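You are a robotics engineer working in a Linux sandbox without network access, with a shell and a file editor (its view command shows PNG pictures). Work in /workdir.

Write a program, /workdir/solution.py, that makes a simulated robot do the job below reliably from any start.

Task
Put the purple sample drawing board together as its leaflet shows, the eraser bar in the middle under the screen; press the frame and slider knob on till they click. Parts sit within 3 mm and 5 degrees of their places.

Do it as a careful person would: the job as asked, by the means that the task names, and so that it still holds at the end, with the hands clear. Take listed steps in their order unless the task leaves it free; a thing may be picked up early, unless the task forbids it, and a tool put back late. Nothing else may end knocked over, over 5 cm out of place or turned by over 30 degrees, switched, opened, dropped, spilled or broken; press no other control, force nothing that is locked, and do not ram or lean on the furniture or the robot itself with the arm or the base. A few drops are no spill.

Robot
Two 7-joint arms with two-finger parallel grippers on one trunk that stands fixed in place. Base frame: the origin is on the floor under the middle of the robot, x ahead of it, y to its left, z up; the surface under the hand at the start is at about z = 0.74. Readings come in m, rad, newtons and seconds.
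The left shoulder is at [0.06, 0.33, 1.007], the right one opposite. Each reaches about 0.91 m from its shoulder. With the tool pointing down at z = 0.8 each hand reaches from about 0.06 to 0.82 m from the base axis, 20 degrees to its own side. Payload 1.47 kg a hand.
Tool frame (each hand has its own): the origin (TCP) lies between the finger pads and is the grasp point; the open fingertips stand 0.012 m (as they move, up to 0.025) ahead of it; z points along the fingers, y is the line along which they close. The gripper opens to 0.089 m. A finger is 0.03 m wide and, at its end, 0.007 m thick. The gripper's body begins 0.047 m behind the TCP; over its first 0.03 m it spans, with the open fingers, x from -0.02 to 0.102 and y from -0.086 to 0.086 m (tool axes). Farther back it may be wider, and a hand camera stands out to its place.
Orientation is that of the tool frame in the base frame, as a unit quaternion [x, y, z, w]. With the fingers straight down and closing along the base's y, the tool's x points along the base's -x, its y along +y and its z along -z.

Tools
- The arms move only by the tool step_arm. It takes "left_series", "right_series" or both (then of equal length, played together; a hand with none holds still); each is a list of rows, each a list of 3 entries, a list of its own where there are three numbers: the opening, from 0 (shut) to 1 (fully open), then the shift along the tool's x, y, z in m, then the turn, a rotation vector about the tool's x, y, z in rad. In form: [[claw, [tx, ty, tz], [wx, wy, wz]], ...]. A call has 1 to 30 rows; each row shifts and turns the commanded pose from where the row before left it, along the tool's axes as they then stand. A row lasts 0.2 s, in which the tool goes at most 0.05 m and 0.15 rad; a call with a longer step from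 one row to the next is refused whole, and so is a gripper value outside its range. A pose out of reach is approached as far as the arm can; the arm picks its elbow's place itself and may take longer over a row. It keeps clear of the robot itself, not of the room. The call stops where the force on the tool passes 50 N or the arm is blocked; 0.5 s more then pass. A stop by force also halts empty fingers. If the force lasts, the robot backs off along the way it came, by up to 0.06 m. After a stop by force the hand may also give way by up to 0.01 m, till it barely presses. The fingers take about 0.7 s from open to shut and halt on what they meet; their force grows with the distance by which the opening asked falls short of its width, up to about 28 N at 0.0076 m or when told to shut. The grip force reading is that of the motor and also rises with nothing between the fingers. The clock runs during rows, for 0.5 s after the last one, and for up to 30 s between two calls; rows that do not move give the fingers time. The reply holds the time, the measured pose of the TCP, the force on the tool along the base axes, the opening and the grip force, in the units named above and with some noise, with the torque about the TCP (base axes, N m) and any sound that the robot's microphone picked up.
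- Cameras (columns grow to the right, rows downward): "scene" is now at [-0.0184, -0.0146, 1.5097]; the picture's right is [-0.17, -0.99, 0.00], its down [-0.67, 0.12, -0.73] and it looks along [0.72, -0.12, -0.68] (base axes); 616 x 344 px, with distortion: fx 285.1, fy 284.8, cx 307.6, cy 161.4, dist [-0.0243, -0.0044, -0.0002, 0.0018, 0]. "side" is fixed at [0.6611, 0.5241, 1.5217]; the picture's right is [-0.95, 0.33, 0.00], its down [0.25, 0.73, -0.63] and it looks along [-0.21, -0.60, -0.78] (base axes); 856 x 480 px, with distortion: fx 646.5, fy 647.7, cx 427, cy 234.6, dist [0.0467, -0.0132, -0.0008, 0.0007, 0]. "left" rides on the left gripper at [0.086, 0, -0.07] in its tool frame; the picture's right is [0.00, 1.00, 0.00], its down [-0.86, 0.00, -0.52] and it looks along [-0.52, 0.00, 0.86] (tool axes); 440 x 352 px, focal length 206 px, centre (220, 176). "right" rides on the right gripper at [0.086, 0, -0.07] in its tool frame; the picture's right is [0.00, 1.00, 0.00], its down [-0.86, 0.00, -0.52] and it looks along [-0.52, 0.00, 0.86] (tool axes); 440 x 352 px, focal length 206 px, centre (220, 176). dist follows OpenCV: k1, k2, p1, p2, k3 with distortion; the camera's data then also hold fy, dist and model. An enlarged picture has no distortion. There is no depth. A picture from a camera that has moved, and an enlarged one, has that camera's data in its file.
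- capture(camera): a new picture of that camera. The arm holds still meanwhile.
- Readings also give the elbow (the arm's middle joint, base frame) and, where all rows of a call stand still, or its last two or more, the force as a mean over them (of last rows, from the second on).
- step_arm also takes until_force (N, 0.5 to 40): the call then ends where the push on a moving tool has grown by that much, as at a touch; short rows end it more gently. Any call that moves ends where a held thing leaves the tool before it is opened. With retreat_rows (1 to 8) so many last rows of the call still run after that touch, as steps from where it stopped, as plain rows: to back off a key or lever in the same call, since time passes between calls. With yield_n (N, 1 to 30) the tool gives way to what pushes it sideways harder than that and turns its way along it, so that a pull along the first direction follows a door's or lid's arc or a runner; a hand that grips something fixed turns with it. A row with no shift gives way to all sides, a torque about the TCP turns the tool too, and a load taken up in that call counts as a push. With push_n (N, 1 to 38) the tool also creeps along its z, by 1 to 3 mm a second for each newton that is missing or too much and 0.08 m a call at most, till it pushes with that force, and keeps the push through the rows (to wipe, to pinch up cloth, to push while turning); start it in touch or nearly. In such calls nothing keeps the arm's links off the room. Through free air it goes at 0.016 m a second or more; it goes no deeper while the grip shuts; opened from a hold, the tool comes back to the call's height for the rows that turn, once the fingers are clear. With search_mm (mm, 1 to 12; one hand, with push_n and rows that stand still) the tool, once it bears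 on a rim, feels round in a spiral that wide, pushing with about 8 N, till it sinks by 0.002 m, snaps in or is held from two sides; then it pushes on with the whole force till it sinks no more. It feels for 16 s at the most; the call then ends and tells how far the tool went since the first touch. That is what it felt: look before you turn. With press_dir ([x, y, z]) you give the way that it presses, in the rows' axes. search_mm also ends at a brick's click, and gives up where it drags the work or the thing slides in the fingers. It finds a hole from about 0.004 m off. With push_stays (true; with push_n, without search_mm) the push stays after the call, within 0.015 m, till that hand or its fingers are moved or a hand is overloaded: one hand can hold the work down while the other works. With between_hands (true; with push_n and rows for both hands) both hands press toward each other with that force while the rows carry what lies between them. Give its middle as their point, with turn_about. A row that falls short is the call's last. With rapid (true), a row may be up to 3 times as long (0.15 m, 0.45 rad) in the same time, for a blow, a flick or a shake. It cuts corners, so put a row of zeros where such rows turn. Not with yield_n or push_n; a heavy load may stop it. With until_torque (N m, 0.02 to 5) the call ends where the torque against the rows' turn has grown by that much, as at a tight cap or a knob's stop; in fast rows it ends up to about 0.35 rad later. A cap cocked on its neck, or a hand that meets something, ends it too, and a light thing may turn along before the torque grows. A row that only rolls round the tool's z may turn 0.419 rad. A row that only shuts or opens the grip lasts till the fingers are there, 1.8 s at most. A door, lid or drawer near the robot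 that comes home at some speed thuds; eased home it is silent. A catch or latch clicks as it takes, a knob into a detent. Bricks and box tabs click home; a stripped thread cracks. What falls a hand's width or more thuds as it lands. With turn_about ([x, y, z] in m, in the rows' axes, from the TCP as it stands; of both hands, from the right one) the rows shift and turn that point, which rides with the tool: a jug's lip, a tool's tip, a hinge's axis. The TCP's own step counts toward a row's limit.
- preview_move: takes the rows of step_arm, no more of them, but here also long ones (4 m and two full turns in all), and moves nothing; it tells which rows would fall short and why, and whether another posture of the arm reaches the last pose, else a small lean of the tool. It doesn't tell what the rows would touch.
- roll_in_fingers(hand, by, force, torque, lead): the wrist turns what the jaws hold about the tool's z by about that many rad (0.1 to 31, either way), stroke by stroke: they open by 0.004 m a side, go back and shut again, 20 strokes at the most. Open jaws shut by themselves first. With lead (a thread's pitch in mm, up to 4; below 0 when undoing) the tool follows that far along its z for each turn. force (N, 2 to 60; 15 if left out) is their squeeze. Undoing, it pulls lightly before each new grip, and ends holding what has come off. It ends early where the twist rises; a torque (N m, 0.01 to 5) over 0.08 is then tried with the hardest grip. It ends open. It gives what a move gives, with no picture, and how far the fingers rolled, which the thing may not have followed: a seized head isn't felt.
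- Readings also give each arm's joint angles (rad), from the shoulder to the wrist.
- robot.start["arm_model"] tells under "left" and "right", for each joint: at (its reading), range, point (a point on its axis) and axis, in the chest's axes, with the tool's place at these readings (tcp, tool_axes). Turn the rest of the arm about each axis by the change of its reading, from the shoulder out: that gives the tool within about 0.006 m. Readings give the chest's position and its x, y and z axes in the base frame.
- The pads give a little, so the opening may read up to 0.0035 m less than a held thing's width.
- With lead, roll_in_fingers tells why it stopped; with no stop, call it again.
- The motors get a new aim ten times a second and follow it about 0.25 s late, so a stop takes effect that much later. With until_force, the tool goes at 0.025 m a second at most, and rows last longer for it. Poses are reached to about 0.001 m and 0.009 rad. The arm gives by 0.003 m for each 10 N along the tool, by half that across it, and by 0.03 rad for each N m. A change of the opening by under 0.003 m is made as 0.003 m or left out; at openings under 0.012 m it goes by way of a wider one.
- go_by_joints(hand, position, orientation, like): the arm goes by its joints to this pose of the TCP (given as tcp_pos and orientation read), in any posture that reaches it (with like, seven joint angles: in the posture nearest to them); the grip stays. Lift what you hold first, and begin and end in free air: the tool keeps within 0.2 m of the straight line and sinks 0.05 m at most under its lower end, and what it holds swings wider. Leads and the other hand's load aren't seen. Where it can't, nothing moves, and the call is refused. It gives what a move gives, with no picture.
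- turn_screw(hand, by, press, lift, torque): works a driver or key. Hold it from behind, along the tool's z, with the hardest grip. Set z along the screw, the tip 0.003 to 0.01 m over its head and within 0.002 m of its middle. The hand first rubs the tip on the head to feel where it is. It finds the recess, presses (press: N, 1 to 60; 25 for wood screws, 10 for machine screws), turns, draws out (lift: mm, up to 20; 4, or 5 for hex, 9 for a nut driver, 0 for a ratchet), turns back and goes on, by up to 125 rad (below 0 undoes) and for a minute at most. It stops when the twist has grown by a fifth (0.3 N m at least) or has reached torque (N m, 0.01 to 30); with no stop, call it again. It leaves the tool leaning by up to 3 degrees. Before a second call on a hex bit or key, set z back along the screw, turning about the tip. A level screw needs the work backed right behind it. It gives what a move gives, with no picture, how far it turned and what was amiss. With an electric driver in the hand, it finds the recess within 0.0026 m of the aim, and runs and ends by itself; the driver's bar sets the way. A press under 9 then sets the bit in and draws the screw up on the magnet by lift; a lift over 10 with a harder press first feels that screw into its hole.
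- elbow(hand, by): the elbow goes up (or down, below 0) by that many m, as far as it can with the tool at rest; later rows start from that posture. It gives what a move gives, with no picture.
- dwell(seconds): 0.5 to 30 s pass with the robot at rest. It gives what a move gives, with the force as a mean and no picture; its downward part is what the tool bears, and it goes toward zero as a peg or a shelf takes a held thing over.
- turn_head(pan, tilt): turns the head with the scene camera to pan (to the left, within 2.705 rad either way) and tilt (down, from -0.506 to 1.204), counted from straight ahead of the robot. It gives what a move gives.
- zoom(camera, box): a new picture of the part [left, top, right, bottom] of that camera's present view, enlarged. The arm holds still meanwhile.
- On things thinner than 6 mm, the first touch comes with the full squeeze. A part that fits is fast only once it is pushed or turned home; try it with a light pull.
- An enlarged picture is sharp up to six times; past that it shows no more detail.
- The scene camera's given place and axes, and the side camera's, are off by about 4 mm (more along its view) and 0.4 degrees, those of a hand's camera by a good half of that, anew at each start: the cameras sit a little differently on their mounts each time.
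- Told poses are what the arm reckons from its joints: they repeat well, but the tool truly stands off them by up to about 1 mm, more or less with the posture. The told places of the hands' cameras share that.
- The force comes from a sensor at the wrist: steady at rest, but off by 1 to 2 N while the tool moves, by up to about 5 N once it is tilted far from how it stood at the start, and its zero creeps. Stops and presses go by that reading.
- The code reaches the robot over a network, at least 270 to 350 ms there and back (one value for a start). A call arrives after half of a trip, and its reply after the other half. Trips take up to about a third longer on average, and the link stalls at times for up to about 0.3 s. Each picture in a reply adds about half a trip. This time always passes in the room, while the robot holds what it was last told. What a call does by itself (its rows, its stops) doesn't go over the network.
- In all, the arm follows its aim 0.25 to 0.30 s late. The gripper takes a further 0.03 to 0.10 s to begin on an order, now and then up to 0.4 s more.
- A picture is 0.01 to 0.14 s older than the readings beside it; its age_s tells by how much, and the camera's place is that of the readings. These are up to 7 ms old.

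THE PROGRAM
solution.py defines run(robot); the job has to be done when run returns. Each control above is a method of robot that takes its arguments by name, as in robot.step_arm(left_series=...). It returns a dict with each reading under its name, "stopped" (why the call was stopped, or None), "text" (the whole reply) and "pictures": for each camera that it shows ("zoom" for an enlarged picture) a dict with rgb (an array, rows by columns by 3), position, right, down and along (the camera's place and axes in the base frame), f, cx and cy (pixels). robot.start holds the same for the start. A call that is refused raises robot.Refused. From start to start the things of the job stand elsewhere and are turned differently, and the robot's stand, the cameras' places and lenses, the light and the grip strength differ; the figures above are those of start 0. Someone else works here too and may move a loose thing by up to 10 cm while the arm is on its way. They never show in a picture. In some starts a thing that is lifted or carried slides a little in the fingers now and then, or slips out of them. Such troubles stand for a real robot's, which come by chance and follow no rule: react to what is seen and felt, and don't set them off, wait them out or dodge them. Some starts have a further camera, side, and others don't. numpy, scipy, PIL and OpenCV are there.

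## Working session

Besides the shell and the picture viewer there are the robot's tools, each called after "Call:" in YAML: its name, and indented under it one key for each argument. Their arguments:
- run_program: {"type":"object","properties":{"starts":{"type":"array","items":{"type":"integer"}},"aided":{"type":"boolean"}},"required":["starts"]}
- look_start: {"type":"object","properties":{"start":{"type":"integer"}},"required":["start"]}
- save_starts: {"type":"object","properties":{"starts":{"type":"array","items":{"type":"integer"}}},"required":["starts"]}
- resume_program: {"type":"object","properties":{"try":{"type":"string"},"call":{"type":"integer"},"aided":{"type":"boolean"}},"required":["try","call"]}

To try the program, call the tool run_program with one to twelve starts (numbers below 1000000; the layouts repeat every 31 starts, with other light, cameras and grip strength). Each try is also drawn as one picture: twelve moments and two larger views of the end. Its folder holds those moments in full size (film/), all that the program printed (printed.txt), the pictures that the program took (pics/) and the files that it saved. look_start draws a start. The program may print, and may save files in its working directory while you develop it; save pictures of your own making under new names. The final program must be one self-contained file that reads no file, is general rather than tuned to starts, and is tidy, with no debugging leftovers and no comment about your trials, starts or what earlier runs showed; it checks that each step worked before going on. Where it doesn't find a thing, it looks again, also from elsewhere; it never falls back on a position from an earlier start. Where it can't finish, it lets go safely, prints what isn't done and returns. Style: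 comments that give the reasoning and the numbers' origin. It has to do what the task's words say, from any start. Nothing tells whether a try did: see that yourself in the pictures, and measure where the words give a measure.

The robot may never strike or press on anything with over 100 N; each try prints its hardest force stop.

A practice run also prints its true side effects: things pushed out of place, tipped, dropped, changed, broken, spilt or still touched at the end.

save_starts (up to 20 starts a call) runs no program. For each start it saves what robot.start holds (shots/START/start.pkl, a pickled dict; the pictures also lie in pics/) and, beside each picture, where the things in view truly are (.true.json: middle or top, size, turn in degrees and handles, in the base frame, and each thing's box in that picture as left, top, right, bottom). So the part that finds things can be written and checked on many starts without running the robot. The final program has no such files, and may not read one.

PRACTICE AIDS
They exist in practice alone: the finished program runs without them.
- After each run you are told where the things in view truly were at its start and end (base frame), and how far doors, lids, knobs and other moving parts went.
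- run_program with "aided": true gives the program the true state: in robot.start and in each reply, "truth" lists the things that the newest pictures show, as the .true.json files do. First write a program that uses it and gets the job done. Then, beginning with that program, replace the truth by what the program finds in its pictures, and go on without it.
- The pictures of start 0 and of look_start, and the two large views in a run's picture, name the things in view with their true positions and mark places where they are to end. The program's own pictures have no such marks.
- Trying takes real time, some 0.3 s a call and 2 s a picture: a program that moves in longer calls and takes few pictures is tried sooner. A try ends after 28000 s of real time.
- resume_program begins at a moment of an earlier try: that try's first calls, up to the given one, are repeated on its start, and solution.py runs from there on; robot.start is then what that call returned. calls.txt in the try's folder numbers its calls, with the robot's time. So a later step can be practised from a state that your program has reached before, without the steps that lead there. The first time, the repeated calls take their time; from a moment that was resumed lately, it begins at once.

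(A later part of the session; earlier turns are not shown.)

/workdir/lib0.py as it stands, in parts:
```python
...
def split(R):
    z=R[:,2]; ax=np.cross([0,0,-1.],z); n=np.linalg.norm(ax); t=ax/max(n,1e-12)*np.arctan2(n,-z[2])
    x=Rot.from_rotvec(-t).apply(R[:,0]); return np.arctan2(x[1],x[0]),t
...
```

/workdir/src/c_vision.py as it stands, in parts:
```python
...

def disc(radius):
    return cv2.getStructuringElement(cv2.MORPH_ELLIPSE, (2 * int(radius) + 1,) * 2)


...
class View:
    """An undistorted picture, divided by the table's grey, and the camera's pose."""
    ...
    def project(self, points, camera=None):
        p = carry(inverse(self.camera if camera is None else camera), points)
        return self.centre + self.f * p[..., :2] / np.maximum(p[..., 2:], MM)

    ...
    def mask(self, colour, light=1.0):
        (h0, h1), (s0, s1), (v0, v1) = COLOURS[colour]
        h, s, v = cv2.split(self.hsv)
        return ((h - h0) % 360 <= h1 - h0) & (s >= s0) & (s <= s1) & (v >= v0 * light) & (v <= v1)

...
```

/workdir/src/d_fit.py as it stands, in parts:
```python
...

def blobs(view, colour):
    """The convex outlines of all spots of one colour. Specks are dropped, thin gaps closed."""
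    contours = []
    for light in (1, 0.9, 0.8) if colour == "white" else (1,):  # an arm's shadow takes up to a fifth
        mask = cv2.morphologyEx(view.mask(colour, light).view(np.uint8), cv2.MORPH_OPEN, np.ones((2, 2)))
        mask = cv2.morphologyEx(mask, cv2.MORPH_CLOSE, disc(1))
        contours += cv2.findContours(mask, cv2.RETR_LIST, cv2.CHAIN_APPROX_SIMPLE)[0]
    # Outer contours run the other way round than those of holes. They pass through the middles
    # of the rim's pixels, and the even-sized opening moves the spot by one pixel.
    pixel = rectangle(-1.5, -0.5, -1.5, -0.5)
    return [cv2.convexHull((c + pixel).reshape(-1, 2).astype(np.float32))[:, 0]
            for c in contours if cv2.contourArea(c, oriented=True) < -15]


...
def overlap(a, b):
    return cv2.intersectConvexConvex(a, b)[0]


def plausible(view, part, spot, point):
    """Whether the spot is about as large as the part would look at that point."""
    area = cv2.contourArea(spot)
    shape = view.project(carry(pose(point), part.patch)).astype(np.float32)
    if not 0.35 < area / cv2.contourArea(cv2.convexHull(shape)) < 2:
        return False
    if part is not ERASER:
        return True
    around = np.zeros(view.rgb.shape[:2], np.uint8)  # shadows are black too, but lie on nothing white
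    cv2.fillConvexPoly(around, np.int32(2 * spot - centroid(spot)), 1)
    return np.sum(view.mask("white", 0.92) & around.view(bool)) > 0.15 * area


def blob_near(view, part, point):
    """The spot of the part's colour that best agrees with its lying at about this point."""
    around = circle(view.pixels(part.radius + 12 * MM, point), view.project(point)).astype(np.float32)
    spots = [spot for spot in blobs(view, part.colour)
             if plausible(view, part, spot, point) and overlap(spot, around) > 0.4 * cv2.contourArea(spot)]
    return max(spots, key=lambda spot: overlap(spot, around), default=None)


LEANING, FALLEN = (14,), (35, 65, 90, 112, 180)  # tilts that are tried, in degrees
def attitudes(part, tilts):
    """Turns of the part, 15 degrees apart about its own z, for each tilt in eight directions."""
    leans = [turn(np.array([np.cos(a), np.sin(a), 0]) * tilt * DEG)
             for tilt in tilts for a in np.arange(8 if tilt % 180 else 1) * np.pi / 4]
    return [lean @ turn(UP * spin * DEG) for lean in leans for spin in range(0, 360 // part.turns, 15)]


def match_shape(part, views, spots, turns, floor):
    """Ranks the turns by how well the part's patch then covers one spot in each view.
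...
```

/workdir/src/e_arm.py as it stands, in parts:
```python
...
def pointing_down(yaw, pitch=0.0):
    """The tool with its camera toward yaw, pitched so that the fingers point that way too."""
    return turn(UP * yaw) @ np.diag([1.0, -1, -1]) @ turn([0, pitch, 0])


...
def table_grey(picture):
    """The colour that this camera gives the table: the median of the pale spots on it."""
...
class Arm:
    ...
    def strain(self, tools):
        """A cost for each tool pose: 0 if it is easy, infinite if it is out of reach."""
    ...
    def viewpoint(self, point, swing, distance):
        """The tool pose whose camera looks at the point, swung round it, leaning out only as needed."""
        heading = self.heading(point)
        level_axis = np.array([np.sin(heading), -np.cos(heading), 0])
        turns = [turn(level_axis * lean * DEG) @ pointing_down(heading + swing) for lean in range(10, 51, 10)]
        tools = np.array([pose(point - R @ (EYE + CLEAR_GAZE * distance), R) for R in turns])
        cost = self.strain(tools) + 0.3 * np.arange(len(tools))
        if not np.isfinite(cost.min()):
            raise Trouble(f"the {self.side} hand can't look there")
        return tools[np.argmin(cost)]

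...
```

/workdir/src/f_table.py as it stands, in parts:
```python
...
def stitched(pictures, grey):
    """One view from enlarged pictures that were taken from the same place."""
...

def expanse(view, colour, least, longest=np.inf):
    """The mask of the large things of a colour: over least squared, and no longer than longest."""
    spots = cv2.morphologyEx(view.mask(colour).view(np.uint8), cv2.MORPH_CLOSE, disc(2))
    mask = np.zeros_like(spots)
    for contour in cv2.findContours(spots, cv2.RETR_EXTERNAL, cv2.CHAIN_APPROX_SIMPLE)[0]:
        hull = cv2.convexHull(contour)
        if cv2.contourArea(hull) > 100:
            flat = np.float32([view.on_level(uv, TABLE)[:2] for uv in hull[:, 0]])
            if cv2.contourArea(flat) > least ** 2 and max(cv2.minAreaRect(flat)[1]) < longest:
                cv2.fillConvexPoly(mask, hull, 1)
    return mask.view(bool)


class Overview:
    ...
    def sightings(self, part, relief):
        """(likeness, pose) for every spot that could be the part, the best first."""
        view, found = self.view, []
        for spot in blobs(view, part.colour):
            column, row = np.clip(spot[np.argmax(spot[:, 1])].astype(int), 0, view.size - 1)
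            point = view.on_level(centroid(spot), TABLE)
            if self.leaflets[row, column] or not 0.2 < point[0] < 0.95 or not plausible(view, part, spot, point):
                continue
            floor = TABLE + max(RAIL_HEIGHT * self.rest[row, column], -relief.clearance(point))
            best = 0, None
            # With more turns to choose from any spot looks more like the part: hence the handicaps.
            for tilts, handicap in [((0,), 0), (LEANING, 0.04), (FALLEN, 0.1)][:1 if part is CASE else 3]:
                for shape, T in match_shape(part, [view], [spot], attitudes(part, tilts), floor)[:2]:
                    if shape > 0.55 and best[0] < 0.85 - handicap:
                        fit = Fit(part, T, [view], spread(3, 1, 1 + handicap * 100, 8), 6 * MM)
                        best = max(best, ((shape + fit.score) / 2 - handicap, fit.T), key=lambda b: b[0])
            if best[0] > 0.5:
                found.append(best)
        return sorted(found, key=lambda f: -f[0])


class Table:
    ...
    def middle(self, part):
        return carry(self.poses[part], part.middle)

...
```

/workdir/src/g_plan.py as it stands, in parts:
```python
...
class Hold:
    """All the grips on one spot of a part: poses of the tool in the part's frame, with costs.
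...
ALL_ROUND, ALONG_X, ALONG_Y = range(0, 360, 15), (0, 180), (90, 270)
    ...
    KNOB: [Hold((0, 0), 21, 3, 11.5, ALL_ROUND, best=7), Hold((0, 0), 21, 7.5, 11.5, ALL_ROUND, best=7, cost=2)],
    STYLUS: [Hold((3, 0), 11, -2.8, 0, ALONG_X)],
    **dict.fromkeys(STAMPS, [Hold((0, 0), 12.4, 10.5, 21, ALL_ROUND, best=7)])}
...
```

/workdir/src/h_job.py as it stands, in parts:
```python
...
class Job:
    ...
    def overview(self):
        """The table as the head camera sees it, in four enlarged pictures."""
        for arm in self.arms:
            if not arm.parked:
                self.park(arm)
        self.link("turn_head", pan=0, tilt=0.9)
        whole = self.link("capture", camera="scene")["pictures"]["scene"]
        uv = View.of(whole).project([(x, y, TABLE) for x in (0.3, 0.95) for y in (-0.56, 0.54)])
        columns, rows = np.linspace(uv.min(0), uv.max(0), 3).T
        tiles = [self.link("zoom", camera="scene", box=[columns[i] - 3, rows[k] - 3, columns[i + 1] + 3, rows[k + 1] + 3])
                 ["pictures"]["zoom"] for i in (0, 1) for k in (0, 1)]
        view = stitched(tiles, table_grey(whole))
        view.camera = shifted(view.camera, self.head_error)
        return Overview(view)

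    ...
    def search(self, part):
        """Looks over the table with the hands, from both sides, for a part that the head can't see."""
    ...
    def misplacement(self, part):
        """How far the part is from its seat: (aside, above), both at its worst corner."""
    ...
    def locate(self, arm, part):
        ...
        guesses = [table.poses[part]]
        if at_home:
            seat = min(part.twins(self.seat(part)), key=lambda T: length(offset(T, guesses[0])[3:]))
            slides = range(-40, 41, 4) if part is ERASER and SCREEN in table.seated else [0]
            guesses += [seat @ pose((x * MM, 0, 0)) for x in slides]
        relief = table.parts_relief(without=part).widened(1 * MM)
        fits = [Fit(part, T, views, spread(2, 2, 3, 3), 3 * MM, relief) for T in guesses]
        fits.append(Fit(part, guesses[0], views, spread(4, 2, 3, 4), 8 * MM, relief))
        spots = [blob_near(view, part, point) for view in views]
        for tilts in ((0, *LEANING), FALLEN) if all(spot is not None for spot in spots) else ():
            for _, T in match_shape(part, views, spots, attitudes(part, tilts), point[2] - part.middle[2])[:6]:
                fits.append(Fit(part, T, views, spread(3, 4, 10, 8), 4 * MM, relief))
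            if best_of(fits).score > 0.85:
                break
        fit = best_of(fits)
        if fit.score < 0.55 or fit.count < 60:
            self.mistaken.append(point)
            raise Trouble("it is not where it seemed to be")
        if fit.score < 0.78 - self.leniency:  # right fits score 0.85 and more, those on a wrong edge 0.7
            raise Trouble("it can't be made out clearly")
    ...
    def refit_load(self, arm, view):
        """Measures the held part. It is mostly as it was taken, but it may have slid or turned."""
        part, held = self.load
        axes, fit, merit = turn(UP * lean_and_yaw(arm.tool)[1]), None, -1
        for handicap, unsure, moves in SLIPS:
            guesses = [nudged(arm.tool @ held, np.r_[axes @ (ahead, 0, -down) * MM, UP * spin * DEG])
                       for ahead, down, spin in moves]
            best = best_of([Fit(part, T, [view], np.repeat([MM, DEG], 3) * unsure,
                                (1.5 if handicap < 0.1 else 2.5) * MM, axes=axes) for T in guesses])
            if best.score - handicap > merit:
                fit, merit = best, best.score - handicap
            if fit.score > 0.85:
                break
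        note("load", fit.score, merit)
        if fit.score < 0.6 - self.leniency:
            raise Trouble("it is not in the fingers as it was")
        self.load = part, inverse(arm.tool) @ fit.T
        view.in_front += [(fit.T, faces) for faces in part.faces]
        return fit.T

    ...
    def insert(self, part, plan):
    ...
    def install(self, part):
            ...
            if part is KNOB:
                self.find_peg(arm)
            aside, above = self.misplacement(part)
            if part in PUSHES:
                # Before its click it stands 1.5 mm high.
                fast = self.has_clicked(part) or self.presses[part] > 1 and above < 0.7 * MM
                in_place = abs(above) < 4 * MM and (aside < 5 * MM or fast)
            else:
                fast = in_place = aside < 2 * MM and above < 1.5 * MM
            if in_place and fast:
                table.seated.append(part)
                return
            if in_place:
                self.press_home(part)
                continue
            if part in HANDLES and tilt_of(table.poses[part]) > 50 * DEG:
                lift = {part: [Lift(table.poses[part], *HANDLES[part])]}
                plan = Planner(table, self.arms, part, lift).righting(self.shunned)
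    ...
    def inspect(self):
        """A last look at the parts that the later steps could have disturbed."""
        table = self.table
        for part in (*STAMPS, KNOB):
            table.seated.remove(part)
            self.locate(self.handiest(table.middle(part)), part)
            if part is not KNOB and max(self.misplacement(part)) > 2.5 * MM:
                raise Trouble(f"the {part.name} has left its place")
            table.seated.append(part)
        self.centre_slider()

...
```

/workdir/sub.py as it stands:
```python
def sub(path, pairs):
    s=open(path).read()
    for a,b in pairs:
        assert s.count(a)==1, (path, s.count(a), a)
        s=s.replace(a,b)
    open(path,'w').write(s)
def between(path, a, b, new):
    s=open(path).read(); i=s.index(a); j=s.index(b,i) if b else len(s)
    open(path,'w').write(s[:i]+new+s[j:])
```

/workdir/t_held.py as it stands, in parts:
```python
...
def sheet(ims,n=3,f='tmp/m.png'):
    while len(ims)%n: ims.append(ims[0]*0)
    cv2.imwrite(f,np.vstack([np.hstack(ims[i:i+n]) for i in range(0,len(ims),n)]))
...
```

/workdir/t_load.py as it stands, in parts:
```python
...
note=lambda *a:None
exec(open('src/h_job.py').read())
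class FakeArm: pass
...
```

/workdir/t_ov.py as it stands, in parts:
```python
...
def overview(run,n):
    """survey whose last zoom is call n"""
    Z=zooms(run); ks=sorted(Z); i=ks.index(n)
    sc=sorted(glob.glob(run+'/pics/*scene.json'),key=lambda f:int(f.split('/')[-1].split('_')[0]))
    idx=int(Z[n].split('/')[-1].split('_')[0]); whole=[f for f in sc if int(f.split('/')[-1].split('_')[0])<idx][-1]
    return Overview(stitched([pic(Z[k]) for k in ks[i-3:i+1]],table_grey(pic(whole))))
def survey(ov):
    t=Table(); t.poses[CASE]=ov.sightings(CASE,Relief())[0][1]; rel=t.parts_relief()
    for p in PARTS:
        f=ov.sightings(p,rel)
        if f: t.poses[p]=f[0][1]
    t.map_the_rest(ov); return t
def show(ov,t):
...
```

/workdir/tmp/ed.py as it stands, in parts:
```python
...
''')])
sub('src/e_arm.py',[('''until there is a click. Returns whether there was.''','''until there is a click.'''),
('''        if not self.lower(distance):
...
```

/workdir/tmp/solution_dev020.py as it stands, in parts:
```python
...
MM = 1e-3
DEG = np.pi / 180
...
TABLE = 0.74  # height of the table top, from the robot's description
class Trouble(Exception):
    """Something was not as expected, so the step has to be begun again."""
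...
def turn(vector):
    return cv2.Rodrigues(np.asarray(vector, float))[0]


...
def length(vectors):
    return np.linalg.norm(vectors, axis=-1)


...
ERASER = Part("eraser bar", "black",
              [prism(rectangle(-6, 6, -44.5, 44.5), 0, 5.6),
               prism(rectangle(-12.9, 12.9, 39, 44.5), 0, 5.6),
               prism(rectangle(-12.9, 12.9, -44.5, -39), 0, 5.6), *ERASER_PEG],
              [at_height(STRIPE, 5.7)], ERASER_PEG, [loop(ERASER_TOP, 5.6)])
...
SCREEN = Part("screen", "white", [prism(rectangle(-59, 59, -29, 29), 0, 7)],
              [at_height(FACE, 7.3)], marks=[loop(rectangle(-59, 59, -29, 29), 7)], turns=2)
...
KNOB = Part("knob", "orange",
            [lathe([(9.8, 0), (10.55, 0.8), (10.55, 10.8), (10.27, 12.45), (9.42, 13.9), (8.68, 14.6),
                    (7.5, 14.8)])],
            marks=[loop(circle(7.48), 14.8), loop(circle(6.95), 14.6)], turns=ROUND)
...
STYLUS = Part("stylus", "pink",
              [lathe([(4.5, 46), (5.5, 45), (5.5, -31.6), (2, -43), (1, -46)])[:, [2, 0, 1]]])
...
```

View /workdir/tmp/m.png

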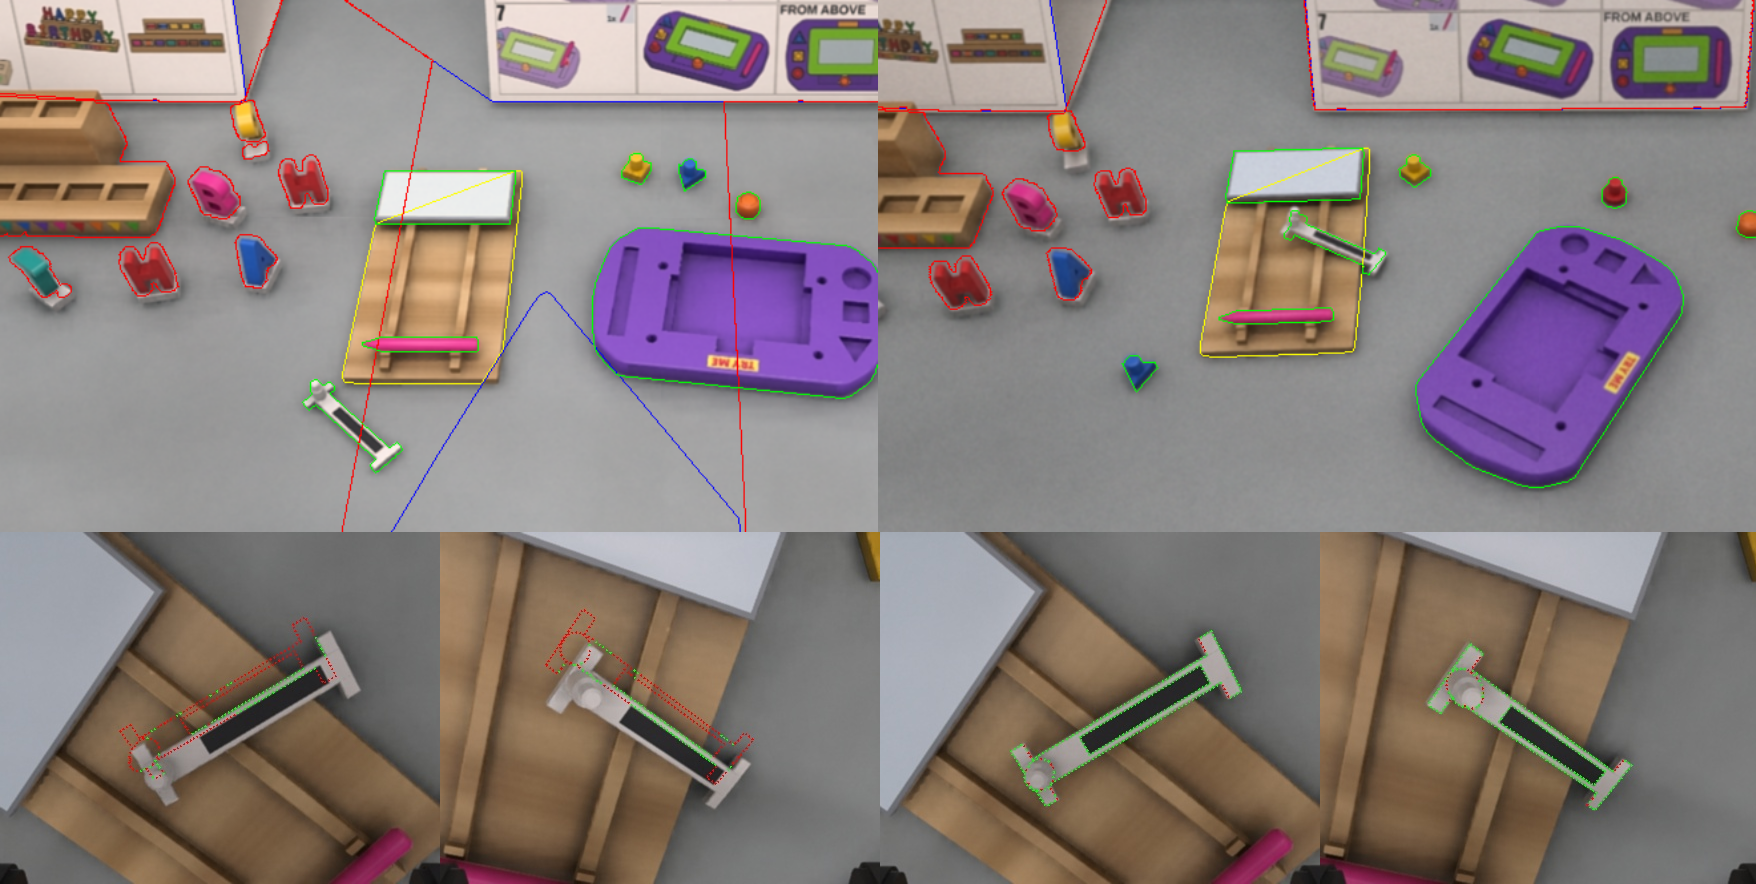

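```bash
cd /workdir && cat > tmp/e.py <<'E'
import sys; sys.path.insert(0,'.')
from sub import *
sub('src/c_vision.py',[
('(v >= v0 * light) & (v <= v1)','(v >= v0 * light) & (v <= v1 * light)'),
('''def disc(radius):''','''def lights(colour):
    """Black and white are told by brightness alone, of which an arm's shadow takes up to a third."""
    return (1, 0.85, 0.7) if colour in ("black", "white") else (1,)


def disc(radius):''')])
between('src/d_fit.py','def blobs(view, colour):','    # Outer contours run','''def blobs(view, colour, light):
    """The convex outlines of all spots of one colour. Specks are dropped, thin gaps closed."""
    mask = cv2.morphologyEx(view.mask(colour, light).view(np.uint8), cv2.MORPH_OPEN, np.ones((2, 2)))
    mask = cv2.morphologyEx(mask, cv2.MORPH_CLOSE, disc(1))
    contours = cv2.findContours(mask, cv2.RETR_LIST, cv2.CHAIN_APPROX_SIMPLE)[0]
''')
sub('src/d_fit.py',[
('def plausible(view, part, spot, point):','def plausible(view, part, spot, point, light):'),
('view.mask("white", 0.92)','view.mask("white", max(light, 0.85))'),
('def blob_near(view, part, point):','def blob_near(view, part, point, light=1):'),
('''    spots = [spot for spot in blobs(view, part.colour)
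             if plausible(view, part, spot, point) and overlap(spot, around) > 0.4 * cv2.contourArea(spot)]''',
'''    spots = [spot for spot in blobs(view, part.colour, light)
             if overlap(spot, around) > 0.4 * cv2.contourArea(spot) and plausible(view, part, spot, point, light)]'''),
('part.radius + 12 * MM, point','part.radius + 18 * MM, point')])
sub('src/f_table.py',[
('''def expanse(view, colour''','''def evenly_lit(view):
    """The view without the lamps' bright patches on the table, which would pass for white things."""
    _, saturation, value = cv2.split(view.hsv)
    bare = (saturation < 0.2) & (value > 0.7) & (value < 1.4)
    bare[:max(int(view.project((0.75, 0, TABLE))[1]), 0)] = False  # farther back stand the leaflets
    total, weight = [cv2.GaussianBlur(np.float32(image), (0, 0), 30) + 0.01 for image in (value * bare, bare)]
    return View(view.rgb / np.maximum(total / weight, 1)[..., None], view.camera, view.f, view.centre)


def expanse(view, colour'''),
('''        for spot in blobs(view, part.colour):
''','''        for light, spot in [(light, spot) for light in lights(part.colour) for spot in blobs(view, part.colour, light)]:
'''),
('''            if self.leaflets[row, column] or not 0.2 < point[0] < 0.95 or not plausible(view, part, spot, point):
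                continue
''','''            known = any(likeness > 0.85 and length(T[:2, 3] - point[:2]) < 0.04 for likeness, T in found)
            if known or self.leaflets[row, column] or not 0.2 < point[0] < 0.97:
                continue
            if not plausible(view, part, spot, point, light):
                continue
''')])
sub('src/h_job.py',[
('view = stitched(tiles, table_grey(whole))','view = evenly_lit(stitched(tiles, table_grey(whole)))'),
('''        spots = [blob_near(view, part, point) for view in views]
        for tilts in ((0, *LEANING), FALLEN) if all(spot is not None for spot in spots) else ():
            for _, T in match_shape(part, views, spots, attitudes(part, tilts), point[2] - part.middle[2])[:6]:
''','''        for tilts, light in itertools.product(((0, *LEANING), FALLEN), lights(part.colour)):
            spots = [blob_near(view, part, point, light) for view in views]
            if any(spot is None for spot in spots):
                continue
            for _, T in match_shape(part, views, spots, attitudes(part, tilts), point[2] - part.middle[2])[:6]:
'''),
('if fit.score < 0.6 - self.leniency:\n            raise Trouble("it is not in the fingers','if fit.score < 0.5 - self.leniency:\n            raise Trouble("it is not in the fingers'),
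('''                fast = in_place = aside < 2 * MM and above < 1.5 * MM
''','''                # The height of a small, round part is seen less well; but on a rim it stands 5 mm high.
                fast = in_place = aside < 2 * MM and above < (1.5 if part in (ERASER, SCREEN) else 3.2) * MM
'''),
('''            if part is not KNOB and max(self.misplacement(part)) > 2.5 * MM:''','''            if part is not KNOB and max(self.misplacement(part)) > 3.2 * MM:''')])
sub('src/e_arm.py',[
('''        turns = [turn(level_axis * lean * DEG) @ pointing_down(heading + swing) for lean in range(10, 51, 10)]
''','''        leans = np.arange(-20, 51, 10)
        turns = [turn(level_axis * lean * DEG) @ pointing_down(heading + swing) for lean in leans]
'''),
('''        cost = self.strain(tools) + 0.3 * np.arange(len(tools))''','''        cost = self.strain(tools) + 0.03 * np.abs(leans - 10)'''),
('leaning out only as needed','leaning in or out as needed')])
sub('src/g_plan.py',[
('''    STYLUS: [Hold((3, 0), 11, -2.8, 0, ALONG_X)],''','''    STYLUS: [Hold((x, 0), 11, -2.8, 0, ALONG_X, cost=abs(x - 3) / 5) for x in (3, -20, 30)],''')])
E
python3 tmp/e.py && sed -i 's/return Overview(stitched(\(.*\),table_grey(pic(whole))))/return Overview(evenly_lit(stitched(\1,table_grey(pic(whole)))))/' t_ov.py && cat > tmp/x.py <<'E'
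exec(open('t_ov.py').read())
import time,re
class A(Arm):
    def __init__(s,side):
        s.side=side; s.sign=1 if side=='left' else -1; s.shoulder=np.array([0.06,0.33*s.sign,1.007]); s.parked=False
a=A('left')
for y in np.arange(0.6,-0.25,-0.07):
    row=''
    for x in np.arange(0.25,1.0,0.025):
        ok=0
        for sw,d in ((-35,.19),(35,.19),(50,.24),(-50,.24),(0,.24),(75,.28),(-75,.28)):
            try: a.viewpoint(np.array([x,y,0.75]),sw*DEG,d); ok+=1
            except Trouble: pass
        row+=str(ok)
    print(round(y,2),row)
ims=[]
for run in sorted(glob.glob('runs/027_*')):
    n=int(re.search(r'\[(\d+)\] +sighted',open(run+'/log.txt').read())[1])
    t0=time.time(); ov=overview(run,n); t=survey(ov); print(run,round(time.time()-t0,1),len(t.poses),end='; ')
    ims.append(cv2.resize(show(ov,t),(640,300),interpolation=cv2.INTER_AREA))
sheet(ims,3)
E
python3 tmp/x.py
```

```text
0.6 777777777777777777777777777775
0.53 777777777777777777777777777777
0.46 777777777777777777777777777777
0.39 777777777777777777777777777777
0.32 777777777777777777777777777777
0.25 777777777777777777777777777777
0.18 777777777777777777777777777777
0.11 777777777777777777777777777777
0.04 777777777777777777777777777775
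-0.03 777777777777777777777777777752
-0.1 777777777777777777777777777520
-0.17 777777777777777777777777755200
-0.24 777777777777777777777775520000
runs/027_start100 4.1 9; runs/027_start101 4.0 9; runs/027_start102 3.3 9; runs/027_start103 3.3 9; runs/027_start104 3.0 9; runs/027_start105 3.5 9; runs/027_start106 3.7 9; runs/027_start107 3.3 9; runs/027_start108 3.5 9; runs/027_start109 3.4 9; runs/027_start110 3.0 9; runs/027_start111 3.7 9; 
```

```bash
cd /workdir && ls && cat build.sh && ./build.sh dev && wc -l solution.py src/*.py && python3 -c "import ast;ast.parse(open('solution.py').read())"
```

```text
__pycache__
build.sh
dev_resume.py
exp.py
layouts.txt
lib0.py
m_case.py
m_case2.py
m_case3.py
m_col.py
m_parts.py
measure.py
mont.py
pics
runs
shots
solution.py
src
start0
sub.py
summ.py
t_fit.py
t_held.py
t_load.py
t_ov.py
t_plan.py
t_run.py
t_stats.py
t_survey.py
tmp
tools_layouts.py
viz.py
#!/bin/bash
cd /workdir
cat src/[a-y]_*.py > solution.py
[ "$1" = dev ] && cat src/z_dev.py >> solution.py
python3 -m py_compile solution.py && wc -l solution.py
1812 solution.py
  1812 solution.py
    85 src/a_geom.py
   142 src/b_parts.py
    88 src/c_vision.py
   218 src/d_fit.py
   278 src/e_arm.py
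   168 src/f_table.py
   203 src/g_plan.py
   542 src/h_job.py
    88 src/z_dev.py
  3624 total
```

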